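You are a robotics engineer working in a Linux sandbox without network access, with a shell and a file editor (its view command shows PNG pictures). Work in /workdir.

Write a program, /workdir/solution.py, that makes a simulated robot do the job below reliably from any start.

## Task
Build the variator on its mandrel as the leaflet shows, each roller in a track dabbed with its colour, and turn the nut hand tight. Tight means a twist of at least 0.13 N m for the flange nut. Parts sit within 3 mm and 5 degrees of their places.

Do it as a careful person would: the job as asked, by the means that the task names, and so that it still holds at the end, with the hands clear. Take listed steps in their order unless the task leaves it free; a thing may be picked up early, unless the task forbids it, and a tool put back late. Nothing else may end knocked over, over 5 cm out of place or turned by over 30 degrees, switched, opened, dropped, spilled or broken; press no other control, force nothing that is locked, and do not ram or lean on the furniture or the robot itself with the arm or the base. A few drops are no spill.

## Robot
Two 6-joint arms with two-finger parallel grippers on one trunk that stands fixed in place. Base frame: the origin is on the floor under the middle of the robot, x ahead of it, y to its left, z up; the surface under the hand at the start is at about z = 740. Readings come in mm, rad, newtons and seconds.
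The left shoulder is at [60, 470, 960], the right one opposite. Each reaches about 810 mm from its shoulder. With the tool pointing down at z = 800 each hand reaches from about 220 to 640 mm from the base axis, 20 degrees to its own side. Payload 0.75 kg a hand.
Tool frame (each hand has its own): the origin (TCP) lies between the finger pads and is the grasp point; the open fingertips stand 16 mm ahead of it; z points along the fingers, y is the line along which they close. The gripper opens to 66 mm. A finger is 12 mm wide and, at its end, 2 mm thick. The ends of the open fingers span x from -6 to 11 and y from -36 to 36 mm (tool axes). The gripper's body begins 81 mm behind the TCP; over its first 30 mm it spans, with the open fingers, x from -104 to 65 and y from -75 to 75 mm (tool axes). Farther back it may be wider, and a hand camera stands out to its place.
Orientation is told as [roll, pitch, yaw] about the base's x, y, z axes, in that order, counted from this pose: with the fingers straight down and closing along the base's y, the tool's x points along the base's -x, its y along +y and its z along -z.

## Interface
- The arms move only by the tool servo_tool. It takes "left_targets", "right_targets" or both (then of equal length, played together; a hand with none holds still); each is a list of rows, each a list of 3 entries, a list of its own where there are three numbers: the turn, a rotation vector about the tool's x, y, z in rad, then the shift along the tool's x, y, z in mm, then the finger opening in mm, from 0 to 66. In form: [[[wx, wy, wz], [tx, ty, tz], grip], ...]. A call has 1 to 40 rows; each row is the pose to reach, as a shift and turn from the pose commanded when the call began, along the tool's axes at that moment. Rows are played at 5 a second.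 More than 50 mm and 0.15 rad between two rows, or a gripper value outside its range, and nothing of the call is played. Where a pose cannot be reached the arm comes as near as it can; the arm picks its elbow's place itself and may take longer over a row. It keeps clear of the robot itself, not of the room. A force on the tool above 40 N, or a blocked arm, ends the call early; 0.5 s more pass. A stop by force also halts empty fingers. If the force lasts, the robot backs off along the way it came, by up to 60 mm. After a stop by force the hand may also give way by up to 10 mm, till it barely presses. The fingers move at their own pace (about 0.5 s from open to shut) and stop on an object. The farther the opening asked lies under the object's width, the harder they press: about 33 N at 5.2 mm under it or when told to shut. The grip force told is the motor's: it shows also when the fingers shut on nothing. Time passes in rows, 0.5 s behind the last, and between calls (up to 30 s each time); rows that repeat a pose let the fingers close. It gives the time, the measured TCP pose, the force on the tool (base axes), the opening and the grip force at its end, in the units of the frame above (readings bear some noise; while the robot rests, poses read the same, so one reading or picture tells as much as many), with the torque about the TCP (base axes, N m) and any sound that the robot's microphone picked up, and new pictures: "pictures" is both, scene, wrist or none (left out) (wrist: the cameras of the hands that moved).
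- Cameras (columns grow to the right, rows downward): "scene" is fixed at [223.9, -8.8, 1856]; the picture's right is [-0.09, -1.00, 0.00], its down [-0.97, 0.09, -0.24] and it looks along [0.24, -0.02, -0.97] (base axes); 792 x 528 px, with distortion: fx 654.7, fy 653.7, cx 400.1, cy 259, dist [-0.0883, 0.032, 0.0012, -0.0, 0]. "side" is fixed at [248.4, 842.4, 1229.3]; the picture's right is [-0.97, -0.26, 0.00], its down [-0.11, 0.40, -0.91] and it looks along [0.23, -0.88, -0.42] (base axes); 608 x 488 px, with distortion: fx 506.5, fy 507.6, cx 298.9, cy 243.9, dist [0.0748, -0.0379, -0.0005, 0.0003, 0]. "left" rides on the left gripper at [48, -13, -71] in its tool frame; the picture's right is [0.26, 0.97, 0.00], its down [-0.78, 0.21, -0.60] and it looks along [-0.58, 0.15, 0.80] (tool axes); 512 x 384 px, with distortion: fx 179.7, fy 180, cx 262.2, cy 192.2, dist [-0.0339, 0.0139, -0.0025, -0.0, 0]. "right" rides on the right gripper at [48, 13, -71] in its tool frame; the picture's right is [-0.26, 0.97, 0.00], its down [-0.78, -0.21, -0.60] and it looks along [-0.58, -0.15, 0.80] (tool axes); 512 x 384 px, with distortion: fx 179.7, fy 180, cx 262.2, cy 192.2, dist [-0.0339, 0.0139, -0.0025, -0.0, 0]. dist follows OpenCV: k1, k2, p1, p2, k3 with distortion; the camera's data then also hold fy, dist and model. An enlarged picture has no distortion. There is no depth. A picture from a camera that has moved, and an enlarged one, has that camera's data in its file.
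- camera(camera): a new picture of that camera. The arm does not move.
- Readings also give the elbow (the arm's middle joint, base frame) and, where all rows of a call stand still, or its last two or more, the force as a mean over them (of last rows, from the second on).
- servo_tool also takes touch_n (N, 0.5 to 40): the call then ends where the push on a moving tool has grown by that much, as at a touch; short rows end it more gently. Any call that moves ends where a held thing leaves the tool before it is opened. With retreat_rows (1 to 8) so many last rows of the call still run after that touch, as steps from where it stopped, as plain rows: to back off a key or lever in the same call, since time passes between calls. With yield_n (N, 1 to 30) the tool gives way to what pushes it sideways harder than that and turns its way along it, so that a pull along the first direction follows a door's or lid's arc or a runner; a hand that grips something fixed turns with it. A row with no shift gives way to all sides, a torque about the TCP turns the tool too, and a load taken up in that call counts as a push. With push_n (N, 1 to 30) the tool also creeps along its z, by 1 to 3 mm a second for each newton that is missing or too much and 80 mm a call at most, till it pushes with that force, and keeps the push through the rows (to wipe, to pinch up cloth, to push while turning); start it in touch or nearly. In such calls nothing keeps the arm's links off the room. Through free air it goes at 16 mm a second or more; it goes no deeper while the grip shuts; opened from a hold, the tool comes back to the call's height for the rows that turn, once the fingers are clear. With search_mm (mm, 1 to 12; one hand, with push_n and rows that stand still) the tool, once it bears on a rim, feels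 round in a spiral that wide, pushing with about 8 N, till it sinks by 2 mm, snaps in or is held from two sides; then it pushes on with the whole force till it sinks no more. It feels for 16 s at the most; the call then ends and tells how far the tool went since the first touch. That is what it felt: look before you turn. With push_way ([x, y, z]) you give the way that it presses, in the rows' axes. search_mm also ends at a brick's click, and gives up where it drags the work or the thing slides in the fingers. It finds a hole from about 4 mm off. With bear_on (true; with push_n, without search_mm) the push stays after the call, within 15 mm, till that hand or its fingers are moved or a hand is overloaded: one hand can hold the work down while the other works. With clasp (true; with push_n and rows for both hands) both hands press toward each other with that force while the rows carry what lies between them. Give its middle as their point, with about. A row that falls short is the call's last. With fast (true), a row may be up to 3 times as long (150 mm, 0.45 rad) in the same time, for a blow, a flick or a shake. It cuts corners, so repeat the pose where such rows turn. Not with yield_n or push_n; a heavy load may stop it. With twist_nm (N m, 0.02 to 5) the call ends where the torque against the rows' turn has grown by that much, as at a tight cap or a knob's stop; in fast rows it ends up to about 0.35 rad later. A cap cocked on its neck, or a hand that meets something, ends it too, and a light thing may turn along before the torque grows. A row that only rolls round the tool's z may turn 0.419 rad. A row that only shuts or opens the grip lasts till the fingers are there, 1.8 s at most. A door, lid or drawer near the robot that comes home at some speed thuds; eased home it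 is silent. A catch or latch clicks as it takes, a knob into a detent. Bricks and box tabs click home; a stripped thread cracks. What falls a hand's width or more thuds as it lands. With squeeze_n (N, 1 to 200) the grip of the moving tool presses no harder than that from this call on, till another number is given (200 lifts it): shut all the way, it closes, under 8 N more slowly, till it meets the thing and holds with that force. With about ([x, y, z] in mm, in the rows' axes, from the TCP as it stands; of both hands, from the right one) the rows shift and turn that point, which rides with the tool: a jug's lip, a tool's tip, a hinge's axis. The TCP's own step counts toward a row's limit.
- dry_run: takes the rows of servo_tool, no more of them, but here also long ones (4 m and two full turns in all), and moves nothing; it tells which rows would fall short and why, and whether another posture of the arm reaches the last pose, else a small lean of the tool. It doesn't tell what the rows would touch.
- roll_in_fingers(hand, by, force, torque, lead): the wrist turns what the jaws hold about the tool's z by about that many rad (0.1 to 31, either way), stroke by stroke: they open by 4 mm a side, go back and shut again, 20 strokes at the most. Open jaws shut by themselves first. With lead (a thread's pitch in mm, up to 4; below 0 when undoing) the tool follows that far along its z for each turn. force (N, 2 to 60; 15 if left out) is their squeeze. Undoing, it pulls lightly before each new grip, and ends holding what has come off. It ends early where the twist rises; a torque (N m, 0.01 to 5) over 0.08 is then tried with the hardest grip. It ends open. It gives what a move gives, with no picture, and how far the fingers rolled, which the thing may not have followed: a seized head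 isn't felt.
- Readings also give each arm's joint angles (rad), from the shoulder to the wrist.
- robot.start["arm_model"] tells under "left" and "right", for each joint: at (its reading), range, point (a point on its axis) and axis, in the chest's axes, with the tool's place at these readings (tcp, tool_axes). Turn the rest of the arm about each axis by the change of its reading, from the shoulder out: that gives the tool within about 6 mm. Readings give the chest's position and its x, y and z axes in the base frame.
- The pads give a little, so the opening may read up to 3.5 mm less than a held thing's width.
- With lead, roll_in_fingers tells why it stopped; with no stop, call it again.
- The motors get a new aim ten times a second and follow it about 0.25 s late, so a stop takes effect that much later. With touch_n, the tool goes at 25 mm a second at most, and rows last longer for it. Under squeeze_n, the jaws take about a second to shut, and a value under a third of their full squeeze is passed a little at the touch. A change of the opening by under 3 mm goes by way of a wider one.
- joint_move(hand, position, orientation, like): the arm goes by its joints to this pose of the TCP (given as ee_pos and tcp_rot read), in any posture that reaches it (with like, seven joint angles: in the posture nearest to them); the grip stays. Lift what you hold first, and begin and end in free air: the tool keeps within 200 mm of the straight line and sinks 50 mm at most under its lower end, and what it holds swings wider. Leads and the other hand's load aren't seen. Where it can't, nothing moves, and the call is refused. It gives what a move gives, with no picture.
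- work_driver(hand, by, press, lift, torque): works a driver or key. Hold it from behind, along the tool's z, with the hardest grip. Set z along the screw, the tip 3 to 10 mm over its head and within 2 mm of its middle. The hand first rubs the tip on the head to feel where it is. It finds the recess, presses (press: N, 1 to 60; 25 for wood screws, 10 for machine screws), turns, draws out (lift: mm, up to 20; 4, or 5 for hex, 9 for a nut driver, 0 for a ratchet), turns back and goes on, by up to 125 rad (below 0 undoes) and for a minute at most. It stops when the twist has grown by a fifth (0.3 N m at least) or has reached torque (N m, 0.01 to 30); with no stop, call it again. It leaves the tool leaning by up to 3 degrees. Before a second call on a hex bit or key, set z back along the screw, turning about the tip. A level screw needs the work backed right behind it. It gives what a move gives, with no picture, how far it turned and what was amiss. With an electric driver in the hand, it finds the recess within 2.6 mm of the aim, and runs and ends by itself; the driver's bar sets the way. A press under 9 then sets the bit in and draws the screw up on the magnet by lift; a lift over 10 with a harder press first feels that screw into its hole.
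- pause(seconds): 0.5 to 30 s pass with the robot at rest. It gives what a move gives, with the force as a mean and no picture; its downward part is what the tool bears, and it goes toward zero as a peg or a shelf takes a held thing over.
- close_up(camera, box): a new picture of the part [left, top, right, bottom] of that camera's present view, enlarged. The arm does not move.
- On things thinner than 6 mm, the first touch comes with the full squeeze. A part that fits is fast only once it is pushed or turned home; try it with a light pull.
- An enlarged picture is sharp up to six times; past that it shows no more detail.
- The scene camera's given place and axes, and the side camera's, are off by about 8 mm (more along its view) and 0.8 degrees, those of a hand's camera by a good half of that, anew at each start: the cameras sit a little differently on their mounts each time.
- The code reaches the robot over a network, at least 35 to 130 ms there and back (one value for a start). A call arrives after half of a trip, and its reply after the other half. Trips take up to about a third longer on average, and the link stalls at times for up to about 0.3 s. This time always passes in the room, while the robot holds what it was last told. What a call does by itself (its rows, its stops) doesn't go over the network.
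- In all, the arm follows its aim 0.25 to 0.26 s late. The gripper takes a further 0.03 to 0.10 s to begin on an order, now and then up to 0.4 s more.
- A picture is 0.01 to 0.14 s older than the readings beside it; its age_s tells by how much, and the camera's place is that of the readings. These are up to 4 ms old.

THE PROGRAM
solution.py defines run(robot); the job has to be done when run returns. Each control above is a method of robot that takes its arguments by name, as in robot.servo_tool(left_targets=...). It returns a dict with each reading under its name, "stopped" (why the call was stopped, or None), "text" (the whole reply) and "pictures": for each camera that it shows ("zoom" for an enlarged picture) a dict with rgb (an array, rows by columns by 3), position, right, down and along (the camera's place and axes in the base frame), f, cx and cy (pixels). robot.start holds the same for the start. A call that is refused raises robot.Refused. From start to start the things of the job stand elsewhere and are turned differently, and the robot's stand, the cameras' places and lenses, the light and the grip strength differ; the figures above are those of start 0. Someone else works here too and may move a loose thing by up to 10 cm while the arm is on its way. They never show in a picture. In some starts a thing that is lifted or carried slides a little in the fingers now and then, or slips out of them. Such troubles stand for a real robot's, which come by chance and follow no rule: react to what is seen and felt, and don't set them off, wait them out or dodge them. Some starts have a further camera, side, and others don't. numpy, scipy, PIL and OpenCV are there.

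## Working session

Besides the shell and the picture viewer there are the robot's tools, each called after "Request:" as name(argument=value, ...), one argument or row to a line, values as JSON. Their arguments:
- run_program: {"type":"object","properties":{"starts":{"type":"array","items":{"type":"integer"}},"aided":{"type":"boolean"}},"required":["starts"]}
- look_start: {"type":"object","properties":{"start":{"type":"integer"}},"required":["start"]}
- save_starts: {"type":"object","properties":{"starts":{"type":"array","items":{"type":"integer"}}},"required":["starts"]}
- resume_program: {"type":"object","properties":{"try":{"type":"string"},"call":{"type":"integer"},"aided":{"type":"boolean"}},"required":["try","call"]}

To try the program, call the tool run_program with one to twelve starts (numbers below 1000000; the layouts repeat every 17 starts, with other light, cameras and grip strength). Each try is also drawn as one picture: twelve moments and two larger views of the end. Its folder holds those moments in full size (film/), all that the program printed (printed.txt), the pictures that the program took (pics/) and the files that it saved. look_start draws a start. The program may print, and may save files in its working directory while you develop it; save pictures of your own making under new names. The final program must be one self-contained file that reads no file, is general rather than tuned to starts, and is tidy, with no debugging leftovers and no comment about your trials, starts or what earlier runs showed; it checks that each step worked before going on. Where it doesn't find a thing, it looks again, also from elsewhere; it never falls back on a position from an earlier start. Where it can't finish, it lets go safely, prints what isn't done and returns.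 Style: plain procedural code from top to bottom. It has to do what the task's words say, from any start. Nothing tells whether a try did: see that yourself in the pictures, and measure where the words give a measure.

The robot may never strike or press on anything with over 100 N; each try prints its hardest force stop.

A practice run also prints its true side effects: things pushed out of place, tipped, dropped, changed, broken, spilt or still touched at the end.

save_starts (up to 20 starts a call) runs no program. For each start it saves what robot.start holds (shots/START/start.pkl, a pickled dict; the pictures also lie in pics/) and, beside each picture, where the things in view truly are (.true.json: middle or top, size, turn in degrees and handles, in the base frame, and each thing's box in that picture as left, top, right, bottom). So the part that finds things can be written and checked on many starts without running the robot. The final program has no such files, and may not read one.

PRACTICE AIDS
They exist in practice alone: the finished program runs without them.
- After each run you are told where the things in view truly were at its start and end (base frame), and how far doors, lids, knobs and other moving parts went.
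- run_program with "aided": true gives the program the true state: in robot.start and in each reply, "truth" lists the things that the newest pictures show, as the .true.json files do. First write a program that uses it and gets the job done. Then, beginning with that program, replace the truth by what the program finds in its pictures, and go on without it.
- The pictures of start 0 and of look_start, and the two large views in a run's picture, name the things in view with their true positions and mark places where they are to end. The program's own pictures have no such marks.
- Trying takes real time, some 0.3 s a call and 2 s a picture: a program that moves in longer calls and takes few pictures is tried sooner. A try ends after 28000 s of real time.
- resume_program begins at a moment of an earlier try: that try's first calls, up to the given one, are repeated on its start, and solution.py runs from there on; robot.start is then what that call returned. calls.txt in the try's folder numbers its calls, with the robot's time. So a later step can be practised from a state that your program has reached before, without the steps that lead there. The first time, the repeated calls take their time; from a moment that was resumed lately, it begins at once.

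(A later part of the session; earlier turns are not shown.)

```bash
cd /workdir; cat dev/a_base.py dev/d_arm.py dev/e_world.py
```

```text
import numpy as np
import cv2
from scipy.optimize import lsq_linear
from scipy.spatial.transform import Rotation

cv2.setNumThreads(1)
UP = np.array([0.0, 0.0, 1.0])
DOWN = np.diag([-1.0, 1.0, -1.0])
TABLE = 740.0
HANDS = ("left", "right")
SHOULDER = {"left": np.array([60.0, 470.0, 960.0]), "right": np.array([60.0, -470.0, 960.0])}
SIGN = {"left": np.array([-1, 1, 1, -1, 1, -1]), "right": np.ones(6)}
UPPER, CRANK, FORE, HAND = 305.85, 0.19595, 300.0, 199.75
W = {}


def rz(a):
    c, s = np.cos(a), np.sin(a)
    o = 0 * c
    return np.moveaxis(np.array([[c, -s, o], [s, c, o], [o, o, o + 1]]), (0, 1), (-2, -1))


def ry(a):
    c, s = np.cos(a), np.sin(a)
    o = 0 * c
    return np.moveaxis(np.array([[c, o, s], [o, o + 1, o], [-s, o, c]]), (0, 1), (-2, -1))


def turn(v):
    return cv2.Rodrigues(np.array(v, float))[0]


def rotvec(R):
    return Rotation.from_matrix(R).as_rotvec()


def pose(p=(0, 0, 0), R=np.eye(3)):
    p, R = np.asarray(p, float), np.asarray(R, float)
    T = np.zeros(np.broadcast_shapes(p.shape[:-1], R.shape[:-2]) + (4, 4))
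    T[..., :3, :3], T[..., :3, 3], T[..., 3, 3] = R, p, 1
    return T


def inv(T):
    R = np.swapaxes(T[..., :3, :3], -1, -2)
    return pose(-(R @ T[..., :3, 3:])[..., 0], R)


def apply(T, X):
    return np.asarray(X, float) @ T[:3, :3].T + T[:3, 3]


def shifted(T, d):
    return pose(T[..., :3, 3] + d, T[..., :3, :3])


def unit(v):
    return v / (np.linalg.norm(v, axis=-1, keepdims=True) + 1e-12)


def wrap(a, period=2 * np.pi):
    return (a + period / 2) % period - period / 2


def tool_axes(yaw, tilt):
    """Fingers down, turned by yaw, their tips then swung by tilt away from the hand camera."""
    return rz(yaw) @ ry(-tilt) @ DOWN


def forward(h, q):
    A = rz(q[..., 0])
    B = A @ ry(q[..., 1] + q[..., 2])
    R = B @ rz(q[..., 3]) @ ry(q[..., 4]) @ rz(q[..., 5])
    p = SHOULDER[h] + UPPER * (A @ ry(q[..., 1] + CRANK))[..., 2] + FORE * B[..., 2] + HAND * R[..., 2]
    return pose(p, R)


def inverse(h, T):
    """Joint angles for tool poses; a pose out of reach gives a straight elbow."""
    w = T[..., :3, 3] - HAND * T[..., :3, 2] - SHOULDER[h]
    r = np.hypot(w[..., 0], w[..., 1])
    bend = np.arccos(np.clip((r * r + w[..., 2] ** 2 - UPPER ** 2 - FORE ** 2) / (2 * UPPER * FORE), -1, 1))
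    q0 = np.arctan2(w[..., 1], w[..., 0])
    q1 = np.arctan2(r, w[..., 2]) - np.arctan2(FORE * np.sin(bend), UPPER + FORE * np.cos(bend)) - CRANK
    M = np.swapaxes(rz(q0) @ ry(q1 + bend + CRANK), -1, -2) @ T[..., :3, :3]
    return np.stack([q0, q1, bend + CRANK, np.arctan2(M[..., 1, 2], M[..., 0, 2]),
                     np.arccos(np.clip(M[..., 2, 2], -1, 1)), np.arctan2(M[..., 2, 1], -M[..., 2, 0])], -1)


# ---------------------------------------------------------------- moving the arms

# q: the joints as read; lead: how far their aims lie ahead of them; way: how each last turned.
ARM = {h: dict(way=np.zeros(6), lead=np.zeros(6), grip=66.0, held=None) for h in HANDS}
JOINT_STEP = np.array([0.1, 0.09, 0.11, 0.14, 0.14, 0.2])
STILL = np.array([1e-4, 1e-4, 2e-4, 4e-4, 4e-4, 2e-3])


class Setback(Exception):
    """A step did not go as planned."""


def take_in(reply):
    for h in HANDS:
        if h + "_ee_pos" in reply:
            R = Rotation.from_euler("xyz", reply[h + "_tcp_rot"]).as_matrix() @ DOWN
            ARM[h].update(q=inverse(h, pose(reply[h + "_ee_pos"], R)), width=reply[h + "_width"])
    return reply


def lag(q, way):
    """How far the joints' aims have to lead them, against weight and friction, when they turn the given ways."""
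    load = (0.9 * UPPER * np.sin(q[1] + CRANK) + 0.5 * FORE * np.sin(q[1] + q[2])) / 400 - 0.9
    return (np.array([0, -22 - 18 * load, -11.5 - 12 * load, 0, 0, 0]) + way * np.array([4, 13.8 + 9 * load, 7, 2.7, 1.8, 4.3])) / 1000


def steps_between(h, q0, q1, stride, pace=1.0):
    T0, T1 = forward(h, np.array([q0, q1]))
    swing = np.arccos(np.clip((np.trace(T0[:3, :3].T @ T1[:3, :3]) - 1) / 2, -1, 1))
    return int(np.ceil(max(1e-6, np.linalg.norm(T1[:3, 3] - T0[:3, 3]) / stride, swing / 0.14 / pace, (np.abs(q1 - q0) / JOINT_STEP).max() / pace)))


def play(h, aims, **options):
    """Sends joint aims as rows of the servo; steps that are too long are split."""
    arm = ARM[h]
    origin = last = arm["q"] + arm["lead"]
    rows, todo = [], list(aims)
    while todo:
        if steps_between(h, last, todo[0], 48) > 1:
            todo.insert(0, (last + todo[0]) / 2)
        else:
            last = todo.pop(0)
            rows.append(last)
    for k in range(0, len(rows), 40):
        steps = inv(forward(h, origin)) @ forward(h, np.array(rows[k:k + 40]))
        targets = [[rotvec(D[:3, :3]).tolist(), D[:3, 3].tolist(), float(arm["grip"])] for D in steps]
        reply = take_in(W["robot"].servo_tool(**{h + "_targets": targets}, **options))
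        origin = rows[k:k + 40][-1]
        if reply["stopped"]:
            arm["way"], arm["lead"] = np.zeros(6), np.zeros(6)
            return reply
    arm["lead"] = np.clip(origin - arm["q"], lag(arm["q"], -1), lag(arm["q"], 1))
    return reply


def follow(h, path, stride=35, pace=0.9, **options):
    """Leads the joints through a path of readings."""
    arm = ARM[h]
    aims, last, lead, moving = [], arm["q"], arm["lead"], False
    for q in path:
        moving = np.abs(q - last) > STILL
        arm["way"] = np.where(moving, np.sign(q - last), arm["way"])
        n = steps_between(h, last, q, stride, pace)
        for k in range(1, n + 1):
            at = last + (q - last) * moving * k / n
            lead = np.where(moving, lag(at, arm["way"]), lead)
            aims.append(at + lead)
        last = at
    before = arm["q"]
    reply = play(h, aims + aims[-1:], **options)
    if not reply["stopped"]:
        driven = moving & ((len(path) > 1) | ((arm["q"] - before) * arm["way"] > 4 * STILL))
        arm["lead"] = np.where(driven, lag(arm["q"], arm["way"]), arm["lead"])
    return reply


def stay(h, rows, **options):
    return play(h, [ARM[h]["q"] + ARM[h]["lead"]] * rows, **options)


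def set_fingers(h, opening):
    ARM[h]["grip"] = float(np.clip(opening, 0, 66))
    return stay(h, 3)


# ---------------------------------------------------------------- how each kind of part lies, is held and is seated

def grips(width, point, inset, tilts, axes=np.eye(3), corner=True, cost=0.0):
    """Grips that close along the y of the axes, on a point that lies inset mm from the edges of the fingertips."""
    out = []
    for tilt in np.radians(tilts):
        pad = np.array([3.74 + corner * (5 - inset) * np.clip(tilt / 0.26, -1, 1), 0, 15.19 - inset])
        R = axes @ tool_axes(0, tilt)
        out.append(dict(G=pose(point - R @ pad, R), width=width, pad=pad, cost=cost))
    return out


def kind(name, m, seat, mouth, holds, rests=((np.eye(3), [0]),), spins=24, flips=False, tips=(), leans=0):
    """seat, mouth: its heights on the mandrel when home and where it starts to enter; rests: the turns on which it can lie,
    each with the yaws that look different; tips: how far off level it may be let go; leans: how far off level it may lie."""
    same = pose(R=rz(np.arange(spins) * 2 * np.pi / spins))
    if flips:
        same = np.concatenate([same, same @ pose(2 * m["middle"], np.diag([1, -1, -1]))])
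    return dict(name=name, shape=m, seat=seat, mouth=mouth, grips=[dict(g, G=S @ g["G"]) for g in holds for S in same],
                rests=rests, same=same, round=spins == 24, tips=np.radians(tips), leans=np.radians(leans))


def hub_grips(width, height, inset):
    return [g for yaw in np.radians(np.arange(0, 120, 15)) for g in grips(width, [0, 0, height], inset, TILTS, rz(yaw))]


def thin_grips(radius, height):
    return grips(2 * radius, [0, 0, height / 2], 3, TILTS) + grips(2 * radius, [0, 0, height - 0.4], 1.1, TILTS, cost=3)


TILTS = (-30, -15, 0, 15, 23, 30, 37, 44, 51, 58)
LEVEL, QUARTER = np.eye(3), np.pi / 2
ALONG_Y = np.array([[-1.0, 0, 0], [0, 0, 1], [0, 1, 0]])
SHIM = kind("copper shim", ring_shape(7.95, 16.5, 2), 60.7, 137.5, thin_grips(16.5, 2))
BOSS = kind("boss", boss_shape(), 62.7, 137.5, grips(24, [0, 0, 32], 4.5, TILTS + (-60, -52, -45, 90)),
            [(LEVEL, [0]), (ALONG_Y, range(0, 180, 10))], flips=True, tips=[8])
RING = kind("red ring", ring_shape(12.63, 16.5, 3.5), 62.7, 108.7, thin_grips(16.5, 3.5))
PULLEY = kind("sliding pulley face", pulley_shape(), 66.2, 108.7, hub_grips(32.9, 28.8, 3.5), [(LEVEL, range(0, 120, 8))], spins=3, leans=15)
ROLLER = kind("roller", roller_shape(), 89.2, 96.5,
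              grips(14, [0, 0, 0], -1, [0], ALONG_Y, False) + grips(18, [0, 0, 0], 3, (-45, 45), cost=3),
              [(ALONG_Y, range(0, 180, 15)), (LEVEL, [0])], flips=True)
PLATE = kind("ramp plate", plate_shape(), 98.7, 127.3, hub_grips(29.84, 15.2, 3), [(LEVEL, range(0, 120, 8))], spins=3, leans=8)
SLIDER = kind("nylon slider", slider_shape(), 93.75, 111.5,
              [g for yaw, width, cost in ((0, 18, 0), (2, 18, 0), (1, 12.9, 1), (3, 12.9, 1))
               for height, tilts in ((11.4, range(-150, 151, 15)), (8.7, range(120, 241, 15)))
               for g in grips(width, [0, 0, height], 3, tilts, rz(yaw * QUARTER), False, cost)],
              [(R, range(0, 360, 15)) for R in (LEVEL, ry(np.pi), ry(QUARTER), ry(-QUARTER), ALONG_Y, ALONG_Y @ rz(np.pi))], spins=1, tips=[12])
GEAR = kind("starter gear", gear_shape(), 116.7, 137.5, grips(41.7, [0, 0, 4.8], 3, TILTS), [(LEVEL, (0, 4, 8, 12))], spins=22)
WASHER = kind("washer", ring_shape(6.8, 12.5, 2.5), 123.7, 137.5, thin_grips(12.5, 2.5))
NUT = kind("flange nut", nut_shape(), 136.9, 140,
           grips(17, [0, 0, 8.3], 3.5, TILTS + (-135, -45, 135, 180), rz(QUARTER))
           + grips(19.4, [0, 0, 8.3], 3.5, (-105, -90, -75, -60, 60, 75, 90, 105), corner=False, cost=2),
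           [(LEVEL, range(0, 60, 10)), (ry(np.radians(107)), range(0, 360, 15)), (ry(np.pi), range(0, 60, 10))], spins=6, tips=[20, 35])
KINDS = [SHIM, BOSS, RING, PULLEY, ROLLER, PLATE, SLIDER, GEAR, WASHER, NUT]
RIM_GRIPS = [g for a in np.radians(np.arange(0, 360, 15)) for side in (-QUARTER, QUARTER)
             for g in grips(3.3, rz(a) @ [53.75, 0, 33.6], 2.5, TILTS, rz(a + side))]

SPANNER_GRIPS = [g for a in np.radians(np.arange(0, 360, 10)) for g in grips(17, [0, 0, 8.3], 3.5, TILTS, rz(a))]

# Where the boards keep their parts, in the boards' frames.
STANDS = dict(left=[(SHIM, pose([-100, 70, 17])), (RING, pose([-100, -70, 17.2]))],
              right=[(GEAR, pose([45.2, -68, 15])), (WASHER, pose([106, -68, 16.5]))]
              + [(ROLLER, pose([x, y, 18], ALONG_Y)) for x in (-104.6, -59.6) for y in (70.1, 22.1, -25.9)])
# The boards' pegs and pockets: x, y, radius and the height of the top.
PEGS = dict(left=[(-100, 70, 11, 17), (-100, -70, 14, 17), (-100, 0, 5.7, 21), (-30, 75.5, 5, 15), (30, -25, 11, 23)],
            right=[(45.2, -68, 12, 15), (106, -68, 9, 16), (42, 42, 6, 29), (-105, -76, 14, 14), (-60, -76, 14, 14), (-15, -76, 14, 14)]
            + [(x, y, 11, 12) for x in (-104.6, -59.6) for y in (70.1, 22.1, -25.9)])

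# A thing whose place is not known has no pose T.
MANDREL = dict(shape=mandrel_shape(), T=None)
LEAFLET = dict(shape=leaflet_shape(), T=None)
BOARDS = {h: dict(shape=board_shape(PEGS[h]), T=None) for h in HANDS}
PARTS = [dict(kind=k, shape=k["shape"], T=None, colour=None, seated=False, last=None, goal=None)
         for k, count in zip(KINDS, (1, 1, 1, 1, 6, 1, 3, 1, 1, 1)) for _ in range(count)]
THINGS = [dict(shape=robot_shape(), T=np.eye(4)), MANDREL, LEAFLET, *BOARDS.values(), *PARTS]


def is_any(thing, *things):
    return any(thing is t for t in things)


def parts_of(k):
    return [p for p in PARTS if p["kind"] is k]


def middle_of(thing):
    return apply(thing["T"], thing["shape"]["middle"])


def others(*but):
    """The shapes and poses of all known things but these."""
    return [(t["shape"], t["T"]) for t in THINGS if t["T"] is not None and not is_any(t, *but)]


def gaps(X, solids, most=25.0, floor=True):
    """How far each point lies from the solids and the table, up to most."""
    d = np.minimum(X[:, 2] - TABLE, most) if floor else np.full(len(X), float(most))
    for m, T in solids:
        Y = (X - T[:3, 3]) @ T[:3, :3]
        near = np.flatnonzero((np.abs(Y - m["middle"]) < m["half"] + most).all(1))
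        if len(near):
            d[near] = np.minimum(d[near], distance(m, Y[near]))
    return d


def ground(X):
    """The height of the table or board under each point."""
    z = np.full(len(X), TABLE)
    for board in BOARDS.values():
        if board["T"] is not None:
            z[(np.abs(apply(inv(board["T"]), X)[:, :2]) < [140, 110]).all(1)] = TABLE + 9
    return z


def resting(m, R, X):
    """The pose of a shape, turned by R, that lies on the ground with its middle over X."""
    points = (m["hull"] - m["middle"]) @ R.T + [X[0], X[1], 0]
    return pose([X[0], X[1], (ground(points) - points[:, 2]).max()] - R @ m["middle"], R)
```

```bash
cd /workdir; cat dev/h_find.py dev/e_parts.py
```

```text
# ---------------------------------------------------------------- finding the parts

def colour_of(v, m, T):
    """The colour of what a view shows within a shape's outline."""
    middle, eye = apply(T, m["middle"]), v["T"][:3, 3]
    grid = np.stack(np.meshgrid(*[np.linspace(-1, 1, 26)] * 2), -1).reshape(-1, 2) * m["radius"]
    across = np.linalg.svd((middle - eye)[None])[2][1:]
    X = middle + grid @ across
    X = X[hidden(m, apply(inv(T), eye + 2 * (X - eye)), apply(inv(T), eye), 0.6)]
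    X = X[in_sight(v, X, [])]
    return np.median(sample(v, project(v, X)[0][None])[0], 0) if len(X) else np.zeros(3)


def views_of(views, X, radius, most=2):
    """The views that show the surroundings of a point, the steepest first."""
    ring = X + radius * np.array([(0, 0, 0), (1, 0, 0), (0, 1, 0), (-1, 0, 0), (0, -1, 0)])
    rated = [(in_sight(v, ring, []).mean() * 3 + unit(v["T"][:3, 3] - X)[2], k) for k, v in enumerate(views)]
    return [views[k] for rating, k in sorted(rated, reverse=True)[:most] if rating > 1.8]


def table_mask(chart):
    """Which cells of the map belong to the table top."""
    mat = (np.linalg.norm(tint(chart["rgb"] / 64) - mat_tint(chart), axis=2) < 0.17) & chart["covered"]
    count, labels, stats, _ = cv2.connectedComponentsWithStats(cv2.morphologyEx(mat.astype(np.uint8), cv2.MORPH_OPEN, np.ones((5, 5))))
    points = [np.argwhere(labels == k)[:, ::-1] for k in range(1, count) if stats[k, 4] > 0.15 * stats[1:, 4].max()]
    points += [project(MAP, apply(b["T"], b["shape"]["hull"]))[0] for b in BOARDS.values()]
    return cv2.fillConvexPoly(np.zeros(mat.shape, np.uint8), cv2.convexHull(np.vstack(points).astype(np.int32)), 1)


def unexplained(chart):
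    """How much each cell of the map looks like a small thing that is not known yet."""
    logs = np.log(chart["rgb"].astype(np.float32) / 64 + 25)
    gx, gy = cv2.Sobel(logs, -1, 1, 0), cv2.Sobel(logs, -1, 0, 1)
    free = cv2.erode(table_mask(chart) * chart["covered"], np.ones((7, 7)))
    behind = apply(inv(LEAFLET["T"]), chart["points"])
    free[(behind[..., 0] > 20) & (np.abs(behind[..., 1]) < 209 + 0.7 * behind[..., 0])] = 0
    for m, T in others(*BOARDS.values()):
        X = apply(T, m["hull"])
        hull = cv2.convexHull(project(MAP, X)[0].round().astype(np.int32))
        cv2.polylines(cv2.fillConvexPoly(free, hull, 0), [hull], True, 0, int(3 + 0.12 * min(X[:, 2].max() - TABLE, 70)))
    for h, board in BOARDS.items():
        for x, y, r, z in PEGS[h] + [(x * side, y, 4, 9) for x in range(116, 141, 6) for side in (-1, 1) for y in (-110, 110)]:
            cv2.circle(free, tuple(project(MAP, apply(board["T"], [x, y, 9]))[0].round().astype(int).tolist()), int(r / 2 + z / 10 + 1), 0, -1)
    xx, yy, xy = (cv2.GaussianBlur((a * b).sum(2) * free, (0, 0), 3.5) for a, b in ((gx, gx), (gy, gy), (gx, gy)))
    return np.sqrt(np.maximum((xx + yy) / 2 - np.hypot((xx - yy) / 2, xy), 0)) * free


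def rest_guesses(k, X):
    """The ways in which a kind of part may lie at a spot."""
    stands = [BOARDS[h]["T"] @ home for h in HANDS for kept, home in STANDS[h] if kept is k]
    return ([resting(k["shape"], rz(np.radians(yaw)) @ R, X) for R, yaws in k["rests"] for yaw in yaws]
            + [T @ pose(R=rz(np.radians(yaw))) for T in stands if np.linalg.norm((T[:3, 3] - X)[:2]) < 30 for yaw in k["rests"][0][1][:4]])


def pixels_per_mm(v, T):
    return v["f"] / np.linalg.norm(v["T"][:3, 3] - T[:3, 3])


def best_fit(views, m, starts, solids, belief, expected=None, share=0.65):
    """Fits a shape from each of the starts; gives the best score and pose. It scores less if not that share of it is in sight."""
    sigmas = np.clip(np.array([1.3, 0.9, 0.55, 0.3, 0.15, 0.15]) * pixels_per_mm(views[0], starts[0]), [3, 2, 1.5, 1.2, 1, 1], 10)
    fits = [fit(views, m, T, belief, solids, sigmas, expected) for T in starts]
    open_view = dict(T=views[0]["T"], f=1, c=9, size=99, fingers=[])
    full = [share * len(seen_edges(open_view, m, f[0])[0]) for f in fits]
    return max(((score * min(1, count / max(n, 20)), T) for (T, score, count, _), n in zip(fits, full)), key=lambda f: f[0])


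def match(views, k, guesses, reach, solids):
    """The best of the guesses about a part, each slid up to reach mm and fitted: (score, pose)."""
    views = [without_edges_of(v, solids) for v in views]
    v, m = views[0], k["shape"]
    shrink = int(np.clip(round(pixels_per_mm(v, guesses[0]) * (1.6 if k["leans"] else 0.6)), 1, 6))
    found = search(v, m, guesses, reach, solids, shrink)
    if k["leans"]:
        tipped = [L for _, T in found[:3] for a in (0.5, 1.1) for L in leaning(T, a * k["leans"], apply(T, m["middle"]), 6)[1:]]
        tipped = [resting(m, L[:3, :3], apply(L, m["middle"])) for L in tipped]
        found = sorted(found + search(v, m, tipped, 12, solids, shrink), key=lambda f: -f[0])
    starts = [T for _, T in found[:6]] or guesses[:1]
    firm = best_fit(views, m, starts, solids, spread(5, 0.08, 0.1, 15))
    loose = best_fit(views, m, [firm[1]] + starts[:3], solids, spread(5, 4, 8, 15))
    score, T = loose if loose[0] > firm[0] + (0 if k["leans"] else 0.15 if k is ROLLER else 0.07) else firm
    X, middle = apply(T, m["hull"]), apply(T, m["middle"])
    sunk, sight = max(0, (ground(middle[None])[0] - X[:, 2]).max()) * (not k["leans"]), v["T"][:3, 3] - middle
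    T = shifted(T, sight * sunk / sight[2])
    return score * (1 - np.mean(gaps(apply(T, m["X"]), solids, floor=False) < -1.5)) ** 2, T


def read_colour(rgb):
    """Blue or yellow."""
    return "blue" if rgb[2] > rgb[0] else "yellow"


def adopt(k, T, v):
    """Takes a fitted pose as that of a missing part of its kind."""
    colour = read_colour(colour_of(v, k["shape"], T)) if k is ROLLER else None
    missing = [p for p in parts_of(k) if p["T"] is None]
    part = next((p for p in missing if p["colour"] == colour), missing[0])
    part.update(T=T, colour=colour)


def missing_kinds():
    return [k for k in KINDS if any(p["T"] is None for p in parts_of(k))]


def examine(X, radius, kinds):
    """Takes a close look at a spot, and notes the missing part that lies there; a doubtful match has to hold from a second side."""
    size, earlier = max(k["shape"]["radius"] for k in kinds), []
    if all(viewpoint(h, X, 150 + size, 830)[1] is None for h in HANDS):
        return
    v = look(go_to_see(X, 150 + size, earlier), X, radius + size + 5)
    results = [(*match([v], k, rest_guesses(k, X), radius + 0.4 * k["shape"]["radius"], others()), k) for k in kinds]
    score, T, k = max(results, key=lambda r: r[0])
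    note("examine " + k["name"], v, [(k["shape"], T)], [r[0] for r in results], X=X, kinds=[k["name"] for k in kinds], radius=radius)  #D
    if 0.5 < score < 0.7:
        X = apply(T, k["shape"]["middle"])
        second = look(go_to_see(X, 130 + size, earlier), X, k["shape"]["radius"] + 15)
        score, T = match([second, v], k, [T] + rest_guesses(k, X), 8, others())
        note("examine2 " + k["name"], second, [(k["shape"], T)], score)  #D
    if score > 0.55:
        adopt(k, T, v)


def check_stands(views):
    for h in HANDS:
        for k, home in STANDS[h]:
            T = BOARDS[h]["T"] @ home
            if not is_any(k, *missing_kinds()) or any(p["T"] is not None and np.linalg.norm(p["T"][:3, 3] - T[:3, 3]) < 10 for p in PARTS):
                continue
            near = views_of(views, T[:3, 3], 20)
            score, T = best_fit(near, k["shape"], [T @ pose(R=rz(np.radians(a))) for a in k["rests"][0][1][:4]], others(), spread(1.5, 0.08, 0.1, 2))
            note("stand " + k["name"], None, [], score)  #D
            if score > 0.42:
                adopt(k, T, near[0])
            elif is_any(k, *missing_kinds()):
                examine(T[:3, 3], 8, [k])


def find_parts(views, chart, most=20):
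    """Looks closely at whatever the map shows that could be a missing part."""
    for k in [k for k in missing_kinds() if k["leans"]]:
        spots, rated = peaks(cv2.GaussianBlur(unexplained(chart), (0, 0), 13), 100, 2), []
        spots += [search(chart, k["shape"], [pose([500, y, TABLE + 5], rz(a)) for a in np.radians(range(0, 120, 15))], 230)[0][1][:3, 3]
                  for y in (380, 100, -180, -400)]
        for X in spots:
            near = views_of(views, X + 20 * UP, 50)
            if near and all(np.linalg.norm(X - T[:3, 3]) > 8 for _, T in rated):
                rated.append(match(near, k, rest_guesses(k, X), 30, others()))
        rated.sort(key=lambda r: -r[0])
        note("map " + k["name"], None, [], rated[0][0])  #D
        if rated[0][0] > 0.56:
            adopt(k, rated[0][1], views_of(views, rated[0][1][:3, 3], 50)[0])
        for X in [rated[0][1][:3, 3]] + spots:
            if is_any(k, *missing_kinds()):
                examine(X, 30, [k])
    unseen = np.ones(chart["covered"].shape, np.uint8)
    note("map", chart, [], 0)  #D
    while most > 0 and any(not k["leans"] for k in missing_kinds()):
        spots = peaks(unexplained(chart) * unseen, 30, min(most, sum(p["T"] is None for p in PARTS)))
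        most -= max(len(spots), 1)
        for X in sorted(spots, key=lambda X: X[1] * (1 if is_parked("left") else -1)):
            cv2.circle(unseen, tuple(project(MAP, X)[0].round().astype(int).tolist()), 10, 0, -1)
            kinds = [k for k in missing_kinds() if not k["leans"]]
            if kinds and gaps(X[None], [(p["shape"], p["T"]) for p in PARTS if p["T"] is not None])[0] > 2:
                examine(X, 20, kinds)


def survey():
    views = overview()
    learn_arms(map_of(views))
    chart = find_boards(views)
    W["table"] = cv2.distanceTransform(table_mask(chart), cv2.DIST_L2, 3) * 2
    check_stands(views)
    find_parts(views, chart)


# ---------------------------------------------------------------- the parts, in mm, each standing on its origin

THIRD = 2 * np.pi / 3
TRACKS = np.pi / 6 + np.arange(6) * np.pi / 3
DAB = np.array([45.96, 0.0, 25.15])


def mandrel_shape():
    base = block(-75, 75, -65, 65, 2.9, 14.9)
    cone = [(0, r, 49, 62.9 - 0.214 * r) for r in (15, 22, 30, 40, 50)]
    return shape(tubes=[(0, 59.16, 47.86, 50.29), (0, 48, 26, 48), (0, 7, 52, 123.9), (0, 5.6, 122, 136.6)] + cone, blocks=[base],
                 lines=base[BLOCK_EDGES], circles=[(59.16, 50.29), (59.16, 47.86), (7, 60.7), (4.8, 137.5)],
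                 sides=[(7, 62, 122), (5.87, 126, 136)], step=2)


def pulley_shape():
    blocks = [block(42.6, 52.9, -1.9, 1.9, 15, 45.3, k * THIRD) for k in range(3)]
    lines = [e for b in blocks for e in b[BLOCK_EDGES[[4, 5, 6, 7, 8, 11]]]]
    a = np.arange(12) * np.pi / 6
    dab = DAB + 4.68 * np.stack([0.736 * np.cos(a), np.sin(a), 0.677 * np.cos(a)], 1)
    for yaw in TRACKS:
        walls = [block(18.2, 49, 7.7 * s, 9.9 * s, 8, 22.2, yaw) for s in (-1, 1)]
        stop = block(16.2, 20.4, -7.5, 7.5, 8, 22.2, yaw)
        ramp = block(34.2, 51.9, -7.5, 7.5, 8, 14.0, yaw)
        ramp[[5, 6], 2] = 30.3
        blocks += walls + [stop, ramp]
        lines += outline(dab @ rz(yaw).T) + list(stop[BLOCK_EDGES[[5]]]) + list(ramp[BLOCK_EDGES[[4, 5, 6]]])
        lines += [e for b in walls for e in b[BLOCK_EDGES[[4, 6]]]]
    return shape(tubes=[(52.1, 55.4, 12, 36.26), (40, 59, 11, 13.7), (12.35, 16.45, 0, 33.3), (16, 40, 6, 13.7)], blocks=blocks, lines=lines,
                 circles=[(52.1, 36.26), (55.4, 36.26), (59, 11), (59, 13.7), (55.4, 13.7), (12.35, 33.3), (16.45, 33.3)],
                 sides=[(55.4, 14, 36), (16.45, 22, 33)], step=2)


def plate_shape():
    gap = np.arcsin(6.66 / 50)
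    a = np.linspace(gap, THIRD - gap, 7)
    outer = 50 * np.stack([np.cos(a), np.sin(a)], 1)
    inner = np.vstack([[36, 6.66], 0.72 * outer[1:-1], rz(THIRD)[:2, :2] @ [36, -6.66]])
    blocks, lines, circles = [], [], [(14.92, 18), (14.92, 10.24), (8.08, 18)]
    for k in range(3):
        R = rz(k * THIRD).T
        blocks += [np.array([(*u, z) for z in (0, 2.5) for u in (inner[i], outer[i], outer[i + 1], inner[i + 1])]) @ R for i in range(6)]
        for z in (0.1, 2.5):
            lines += outline(np.array([(49.55, 6.66, z), (38.87, 6.66, z), (38.87, -6.66, z), (49.55, -6.66, z)]) @ R, False)
            circles.append((50, z, 0, 0, k * THIRD + gap, (k + 1) * THIRD - gap))
    return shape(tubes=[(7.3, 14.92, 10, 18), (28, 38.87, 0, 2.5), (20, 29, 2, 5), (14, 22, 4, 7.5), (12, 17, 7, 9.5)],
                 blocks=blocks, lines=lines, circles=circles, sides=[(14.92, 10.5, 17.5)], step=1.5)


def ring_shape(bore, radius, height):
    return shape(tubes=[(bore, radius, 0, height)], circles=[(r, z) for r in (bore, radius) for z in (0, height)], step=1.2)


def boss_shape():
    return shape(tubes=[(7.35, 12, 0.9, 45.1), (8.2, 11.2, 0, 46)], sides=[(12, 1, 45)], step=1.2,
                 circles=[(r, 23 + s * z) for s in (-1, 1) for r, z in ((12.04, 22.1), (7.35, 22.1), (11.2, 23), (8.2, 23))])


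def gear_shape():
    tooth = np.array([(19.05, -1.9), (21, -0.9), (21, 0.9), (19.05, 1.9)])
    lines = [e for k in range(22) for e in outline(np.insert(tooth, 2, 6.45, 1) @ rz(k * np.pi / 11).T, False)]
    return shape(tubes=[(7.4, 20, 0.5, 6.4), (8.2, 18.6, 0, 7)], lines=lines, circles=[(7.4, 6.2), (8.2, 7), (7.4, 0.8)], step=1.5)


def nut_shape():
    corners = [9.815 * rz(np.pi / 6 + k * np.pi / 3)[:, 0] for k in range(6)]
    low, high = np.add(corners, 2.6 * UP), np.add(corners, 12.3 * UP)
    return shape(tubes=[(6.4, 11.5, 0, 2), (6.4, 7.8, 12, 12.9)], blocks=[block(6.4, 8.5, -4.9, 4.9, 2, 12.3, k * np.pi / 3) for k in range(6)],
                 circles=[(11.5, 0), (11.5, 2), (6.4, 12.9), (6.4, 0)], lines=outline(high) + list(zip(low, high)))


def roller_shape():
    return shape(tubes=[(3.41, 9, -6.3, 6.3), (3.41, 8.3, -7, 7)], sides=[(9, -6, 6)],
                 circles=[(r, s * z) for s in (-1, 1) for r, z in ((8.3, 7), (6.42, 7), (3.41, 7))])


def slider_shape():
    blocks, lines = [], []
    for back, half, z0, z1 in ((-4.43, 6, 0, 7.45), (-6.4, 9, 7.45, 15)):
        rim = np.array([(back, -half), (6.5, -half), (6.5, -2.65), (-2.1, -2.65), (-2.1, 2.65), (6.5, 2.65), (6.5, half), (back, half)])
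        low, high = np.insert(rim, 2, z0, 1), np.insert(rim, 2, z1, 1)
        lines += list(zip(low, high)) + (outline(high) + outline(low[[5, 6, 7, 0, 1, 2]], False) if z0 else outline(low))
        blocks += [block(back, -2.1, -half, half, z0, z1), block(back, 6.5, 2.65, half, z0, z1), block(back, 6.5, -half, -2.65, z0, z1)]
    return shape(blocks=blocks, lines=lines)


def finger_corners(width, length):
    return [np.array([(x, side * (width / 2 + y), 15.19 - s) for s in (0, length) for x, y in (
        (-1.26 - 0.369 * s, 0.105 * s - 0.09), (8.74 + 0.192 * s, 0.105 * s - 0.09),
        (8.74 + 0.192 * s, 1.65 + 0.456 * s), (-1.26 - 0.369 * s, 1.65 + 0.456 * s))]) for side in (-1, 1)]


def fingers_shape(width):
    lines = [e for b in finger_corners(width, 38) for e in b[BLOCK_EDGES[[0, 1, 2, 3, 8, 9, 10]]]]
    return shape(blocks=finger_corners(width, 85), lines=lines, step=1.5)


def board_shape(pegs):
    top = block(-140, 140, -110, 110, 0, 9)
    return shape(tubes=[(0, r, 9, z, x, y) for x, y, r, z in pegs], blocks=[top], lines=top[BLOCK_EDGES[4:8]], step=4)


def leaflet_shape():
    solid = block(0, 190, -209, 209, 0, 290)
    solid[[4, 7], 0] = 150
    return shape(blocks=[solid], step=3, lines=outline([(14, -210, 22), (0, -210, 2), (0, 210, 2), (14, 210, 22)], False))


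def robot_shape():
    return shape(blocks=[block(-150, 195, -650, 650, 780, 845)], tubes=[(0, 90, 840, 1010, 60, y) for y in (-470, 470)])
```

```bash
cd /workdir; cat tt.py; ls runs/; ls runs/030_start90 | head -20; python3 tt.py 030_start90 | cut -c1-220 | head -60
```

```text
"""python3 tt.py RUN [skip] : the tightening, compactly"""
import sys,glob,re
run=sorted(glob.glob('/workdir/runs/*'+sys.argv[1]))[-1]; out=[]; on=False
for l in open(run+'/trace.txt'):
    l=re.sub(r' +',' ',l.strip()); on|='TIGHTEN' in l
    l=re.sub(r'stopped in row (\d+) \(\w+ hand\): the (held|torque|\w+).*?measured one',r'STOP\1:\2',l)
    w=l.split(' ',2)
    if not on: continue
    if w[2].startswith('TIGHTEN'): out.append(l)
    elif w[2].startswith('closed'): out.append('%s %s w%s'%(w[0],w[1],w[2].split()[1]))
    elif w[2].startswith(('turned','nut at','SETBACK')): out[-1]+=' | '+w[2].replace('turned ','').replace('nut at','@').replace('believed','/')
a=int(sys.argv[2]) if len(sys.argv)>2 else 0; b=int(sys.argv[3]) if len(sys.argv)>3 else None
print('\n'.join(out[a:b]))
002_start15
003_start15
004_start15
006_start1
006_start15
006_start2
006_start3
007_start15
008_start11
008_start13
009_start11
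009_start13
010_start11
010_start13
010_start6
010_start7
011_start11
012_start11
013_start17
013_start18
013_start19
013_start20
013_start21
013_start22
013_start23
013_start24
013_start25
014_start26
014_start27
014_start28
014_start29
014_start30
014_start31
014_start32
014_start33
015_start34
015_start35
015_start36
016_start36
017_start37
017_start38
017_start39
017_start40
017_start41
017_start42
017_start43
017_start44
018_start45
018_start46
018_start47
018_start48
018_start49
018_start50
018_start51
018_start52
018_start59
019_start46
020_start46
020_start47
021_start46
021_start47
022_start46
023_start46
024_start46
025_start46
026_start46
027_start53
027_start56
027_start57
027_start63
027_start64
027_start65
027_start66
027_start67
028_start53
028_start63
028_start67
029_start70
029_start71
029_start74
029_start76
029_start80
029_start81
030_start101
030_start85
030_start87
030_start88
030_start89
030_start90
030_start91
030_start93
030_start97
030_start98
calls.txt
ck0085.pkl
ck0093.pkl
ck0130.pkl
ck0138.pkl
ck0152.pkl
ck0160.pkl
ck0179.pkl
ck0187.pkl
ck0209.pkl
ck0212.pkl
ck0221.pkl
ck0240.pkl
ck0259.pkl
ck0270.pkl
ck0291.pkl
ck0301.pkl
ck0309.pkl
ck0327.pkl
ck0338.pkl
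723 1037 TIGHTEN left -130.9 [ 0.57 0.21 -0.8 ] | @ [ 0.29 -0.06 136.92] tilt [-0.33 -0.14] yaw -140.11 / -139.85
736 1053 w16.1 | [ -10.27 -121.65] None [-16.7 11.4 0.2] [-0.17 -0.03 0.18] 16.1 | @ [ 0.31 0.58 136.85] tilt [0.08 0.72] yaw 97.97 / 98.24
741 1070 w16. | [ -12.18 -119.26] None [-14.4 7.9 1.7] [0. 0.04 0.18] 16. | @ [ 0.33 0.38 136.29] tilt [0.16 0.66] yaw -20.62 / -21.29
746 1085 w16. | [ -10.77 -119.7 ] None [-12.7 6.7 0.4] [-0.22 0.07 0.21] 16. | @ [ 0.19 0.61 135.85] tilt [0.25 0.59] yaw -140.02 / -140.32
751 1100 w16.4 | [ -10.18 -120.81] None [-14.7 8.5 0.3] [-0.19 -0.03 0.15] 16.4 | @ [ 0.45 0.53 135.31] tilt [0.19 0.82] yaw 99.15 / 99.16
756 1116 w16. | [ -11. -120.09] None [-14.7 8.2 0. ] [-0.2 0.03 0.19] 16. | @ [ 0.45 0.34 135.02] tilt [0.07 0.75] yaw -20.67 / -20.93
761 1131 w16.1 | [ -10.82 -120.96] None [-15.5 9.9 0.4] [-0.2 -0.11 0.17] 16.1 | @ [ 0.39 0.69 134.17] tilt [0.04 0.6 ] yaw -141.03 / -141.63
766 1147 w16.2 | [ -11.18 -120.1 ] None [-14. 7.8 0.5] [ 0.11 -0.18 0.12] 16.2 | @ [ 0.61 0.37 133.7 ] tilt [0.03 0.62] yaw 98.79 / 98.88
771 1162 w16.2 | [ -11.36 -120.98] None [-16.4 10.9 1. ] [-0.2 -0.09 0.17] 16.1 | @ [ 0.44 0.48 133.26] tilt [0.13 0.84] yaw -21.67 / -22.19
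776 1177 w16.2 | [ -11.82 -119.09] None [-12.6 6.5 0.8] [ 0.06 -0.09 0.17] 16.2 | @ [ 0.32 0.44 132.96] tilt [0.19 0.73] yaw -140.28 / -140.76
781 1192 w16.2 | [ -10.44 -120.76] None [-14.5 8.2 -0.1] [-0.12 0.03 0.14] 16.2 | @ [ 0.24 0.48 132.42] tilt [0.2 0.86] yaw 98.6 / 98.96
786 1207 w16.3 | [ -11.55 -120.05] None [-12.4 6.4 0.4] [-0.15 0.02 0.21] 16.3 | @ [ 0.59 0.57 131.72] tilt [0.21 0.76] yaw -20.65 / -21.45
791 1222 w16.1 | [ -10.8 -120.79] None [-14.7 8.1 0. ] [-0.04 -0.26 0.17] 16.1 | @ [ 0.44 0.61 131.13] tilt [0.1 0.61] yaw -140.88 / -141.44
796 1237 w16. | [ -11.04 -120.92] None [-14.2 8.2 1.3] [-0.2 0.02 0.18] 16. | @ [ 0.77 0.46 130.85] tilt [0.15 0.72] yaw 98.61 / 98.2
801 1253 w16.1 | [ -11.54 -119.48] None [-15.3 8.2 0.3] [-0.09 -0.2 0.12] 16.1 | @ [ 0.37 0.6 130.52] tilt [0.03 0.89] yaw -20.71 / -20.87
806 1268 w16. | [ -10.86 -120.2 ] None [-13.9 7.5 0.4] [-0.21 -0.01 0.18] 16. | @ [ 0.35 0.54 129.82] tilt [0.1 0.58] yaw -140.52 / -140.91
811 1283 w16.1 | [ -10.67 -120.93] None [-14.3 9.1 -0.3] [-0.14 -0.09 0.21] 16.1 | @ [ 0.47 0.64 129.37] tilt [0.25 0.81] yaw 98.59 / 98.55
816 1298 w16.1 | [-11.56 -44.33] STOP9:torque [-1.8 3.8 -3. ] [-0.18 -0.14 -0.03] 16.3 | @ [ -0.13 0.28 129.22] tilt [-0.13 -0.1 ] yaw 56.33 / 54.27
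821 1307 w15.7 | [-53.83 -18.06] STOP7:held [0.6 0.2 0.6] [ 0.09 0.12 -0.12] 0.1 | @ [ -0.16 0.22 128.98] tilt [-0.57 0.27] yaw 55.75 / 38.26 | SETBACK STOP7:held
826 1313 TIGHTEN left -135.75 [ 0.54 0.26 -0.8 ] | @ [ 0.52 -0.19 128.88] tilt [-0.23 -0.07] yaw 55.65 / 55.75
833 1323 w16. | [-0.1 -2.53] STOP3:torque [-8.2 13.1 -2.1] [ 0.03 -0.09 -0.31] 16. | @ [ 0.1 0.08 129.16] tilt [-0.52 -0.24] yaw 53.03 / 53.12
838 1328 w15.8 | [ -2.72 -16.24] STOP4:held [-7.6 9.9 0.6] [-0.07 0.04 -0.08] 0.2 | @ [ 0.22 -0.17 128.87] tilt [-0.6 -0.23] yaw 52.48 / 36.79 | SETBACK STOP4:held
843 1334 TIGHTEN left -135.75 [ 0.56 0.23 -0.8 ] | @ [ 0.43 -0.18 129. ] tilt [-0.25 -0.12] yaw 52.58 / 52.48
850 1342 w16.3 | [-59.9 -75.16] None [-14.5 7.7 2.5] [-0.02 0.14 0.41] 17.2 | @ [ 0.55 0.71 129.3 ] tilt [0.4 0.81] yaw -11.71 / -22.58
855 1356 w16. | [-4.19 -3.1 ] STOP3:torque [-6.1 9. -1.4] [-0.17 0.09 -0.06] 16.7 | @ [ 0.38 -0.19 129.29] tilt [-0.31 -0.28] yaw -11.96 / -14.81
860 1362 w15.7 | [ -4.44 -11.21] STOP4:torque [-6. 10.9 0.3] [-0.06 0.03 -0.09] 0.1 | @ [ 0.19 -0.21 129.05] tilt [-0.61 -0.2 ] yaw -12.13 / -23.17
```

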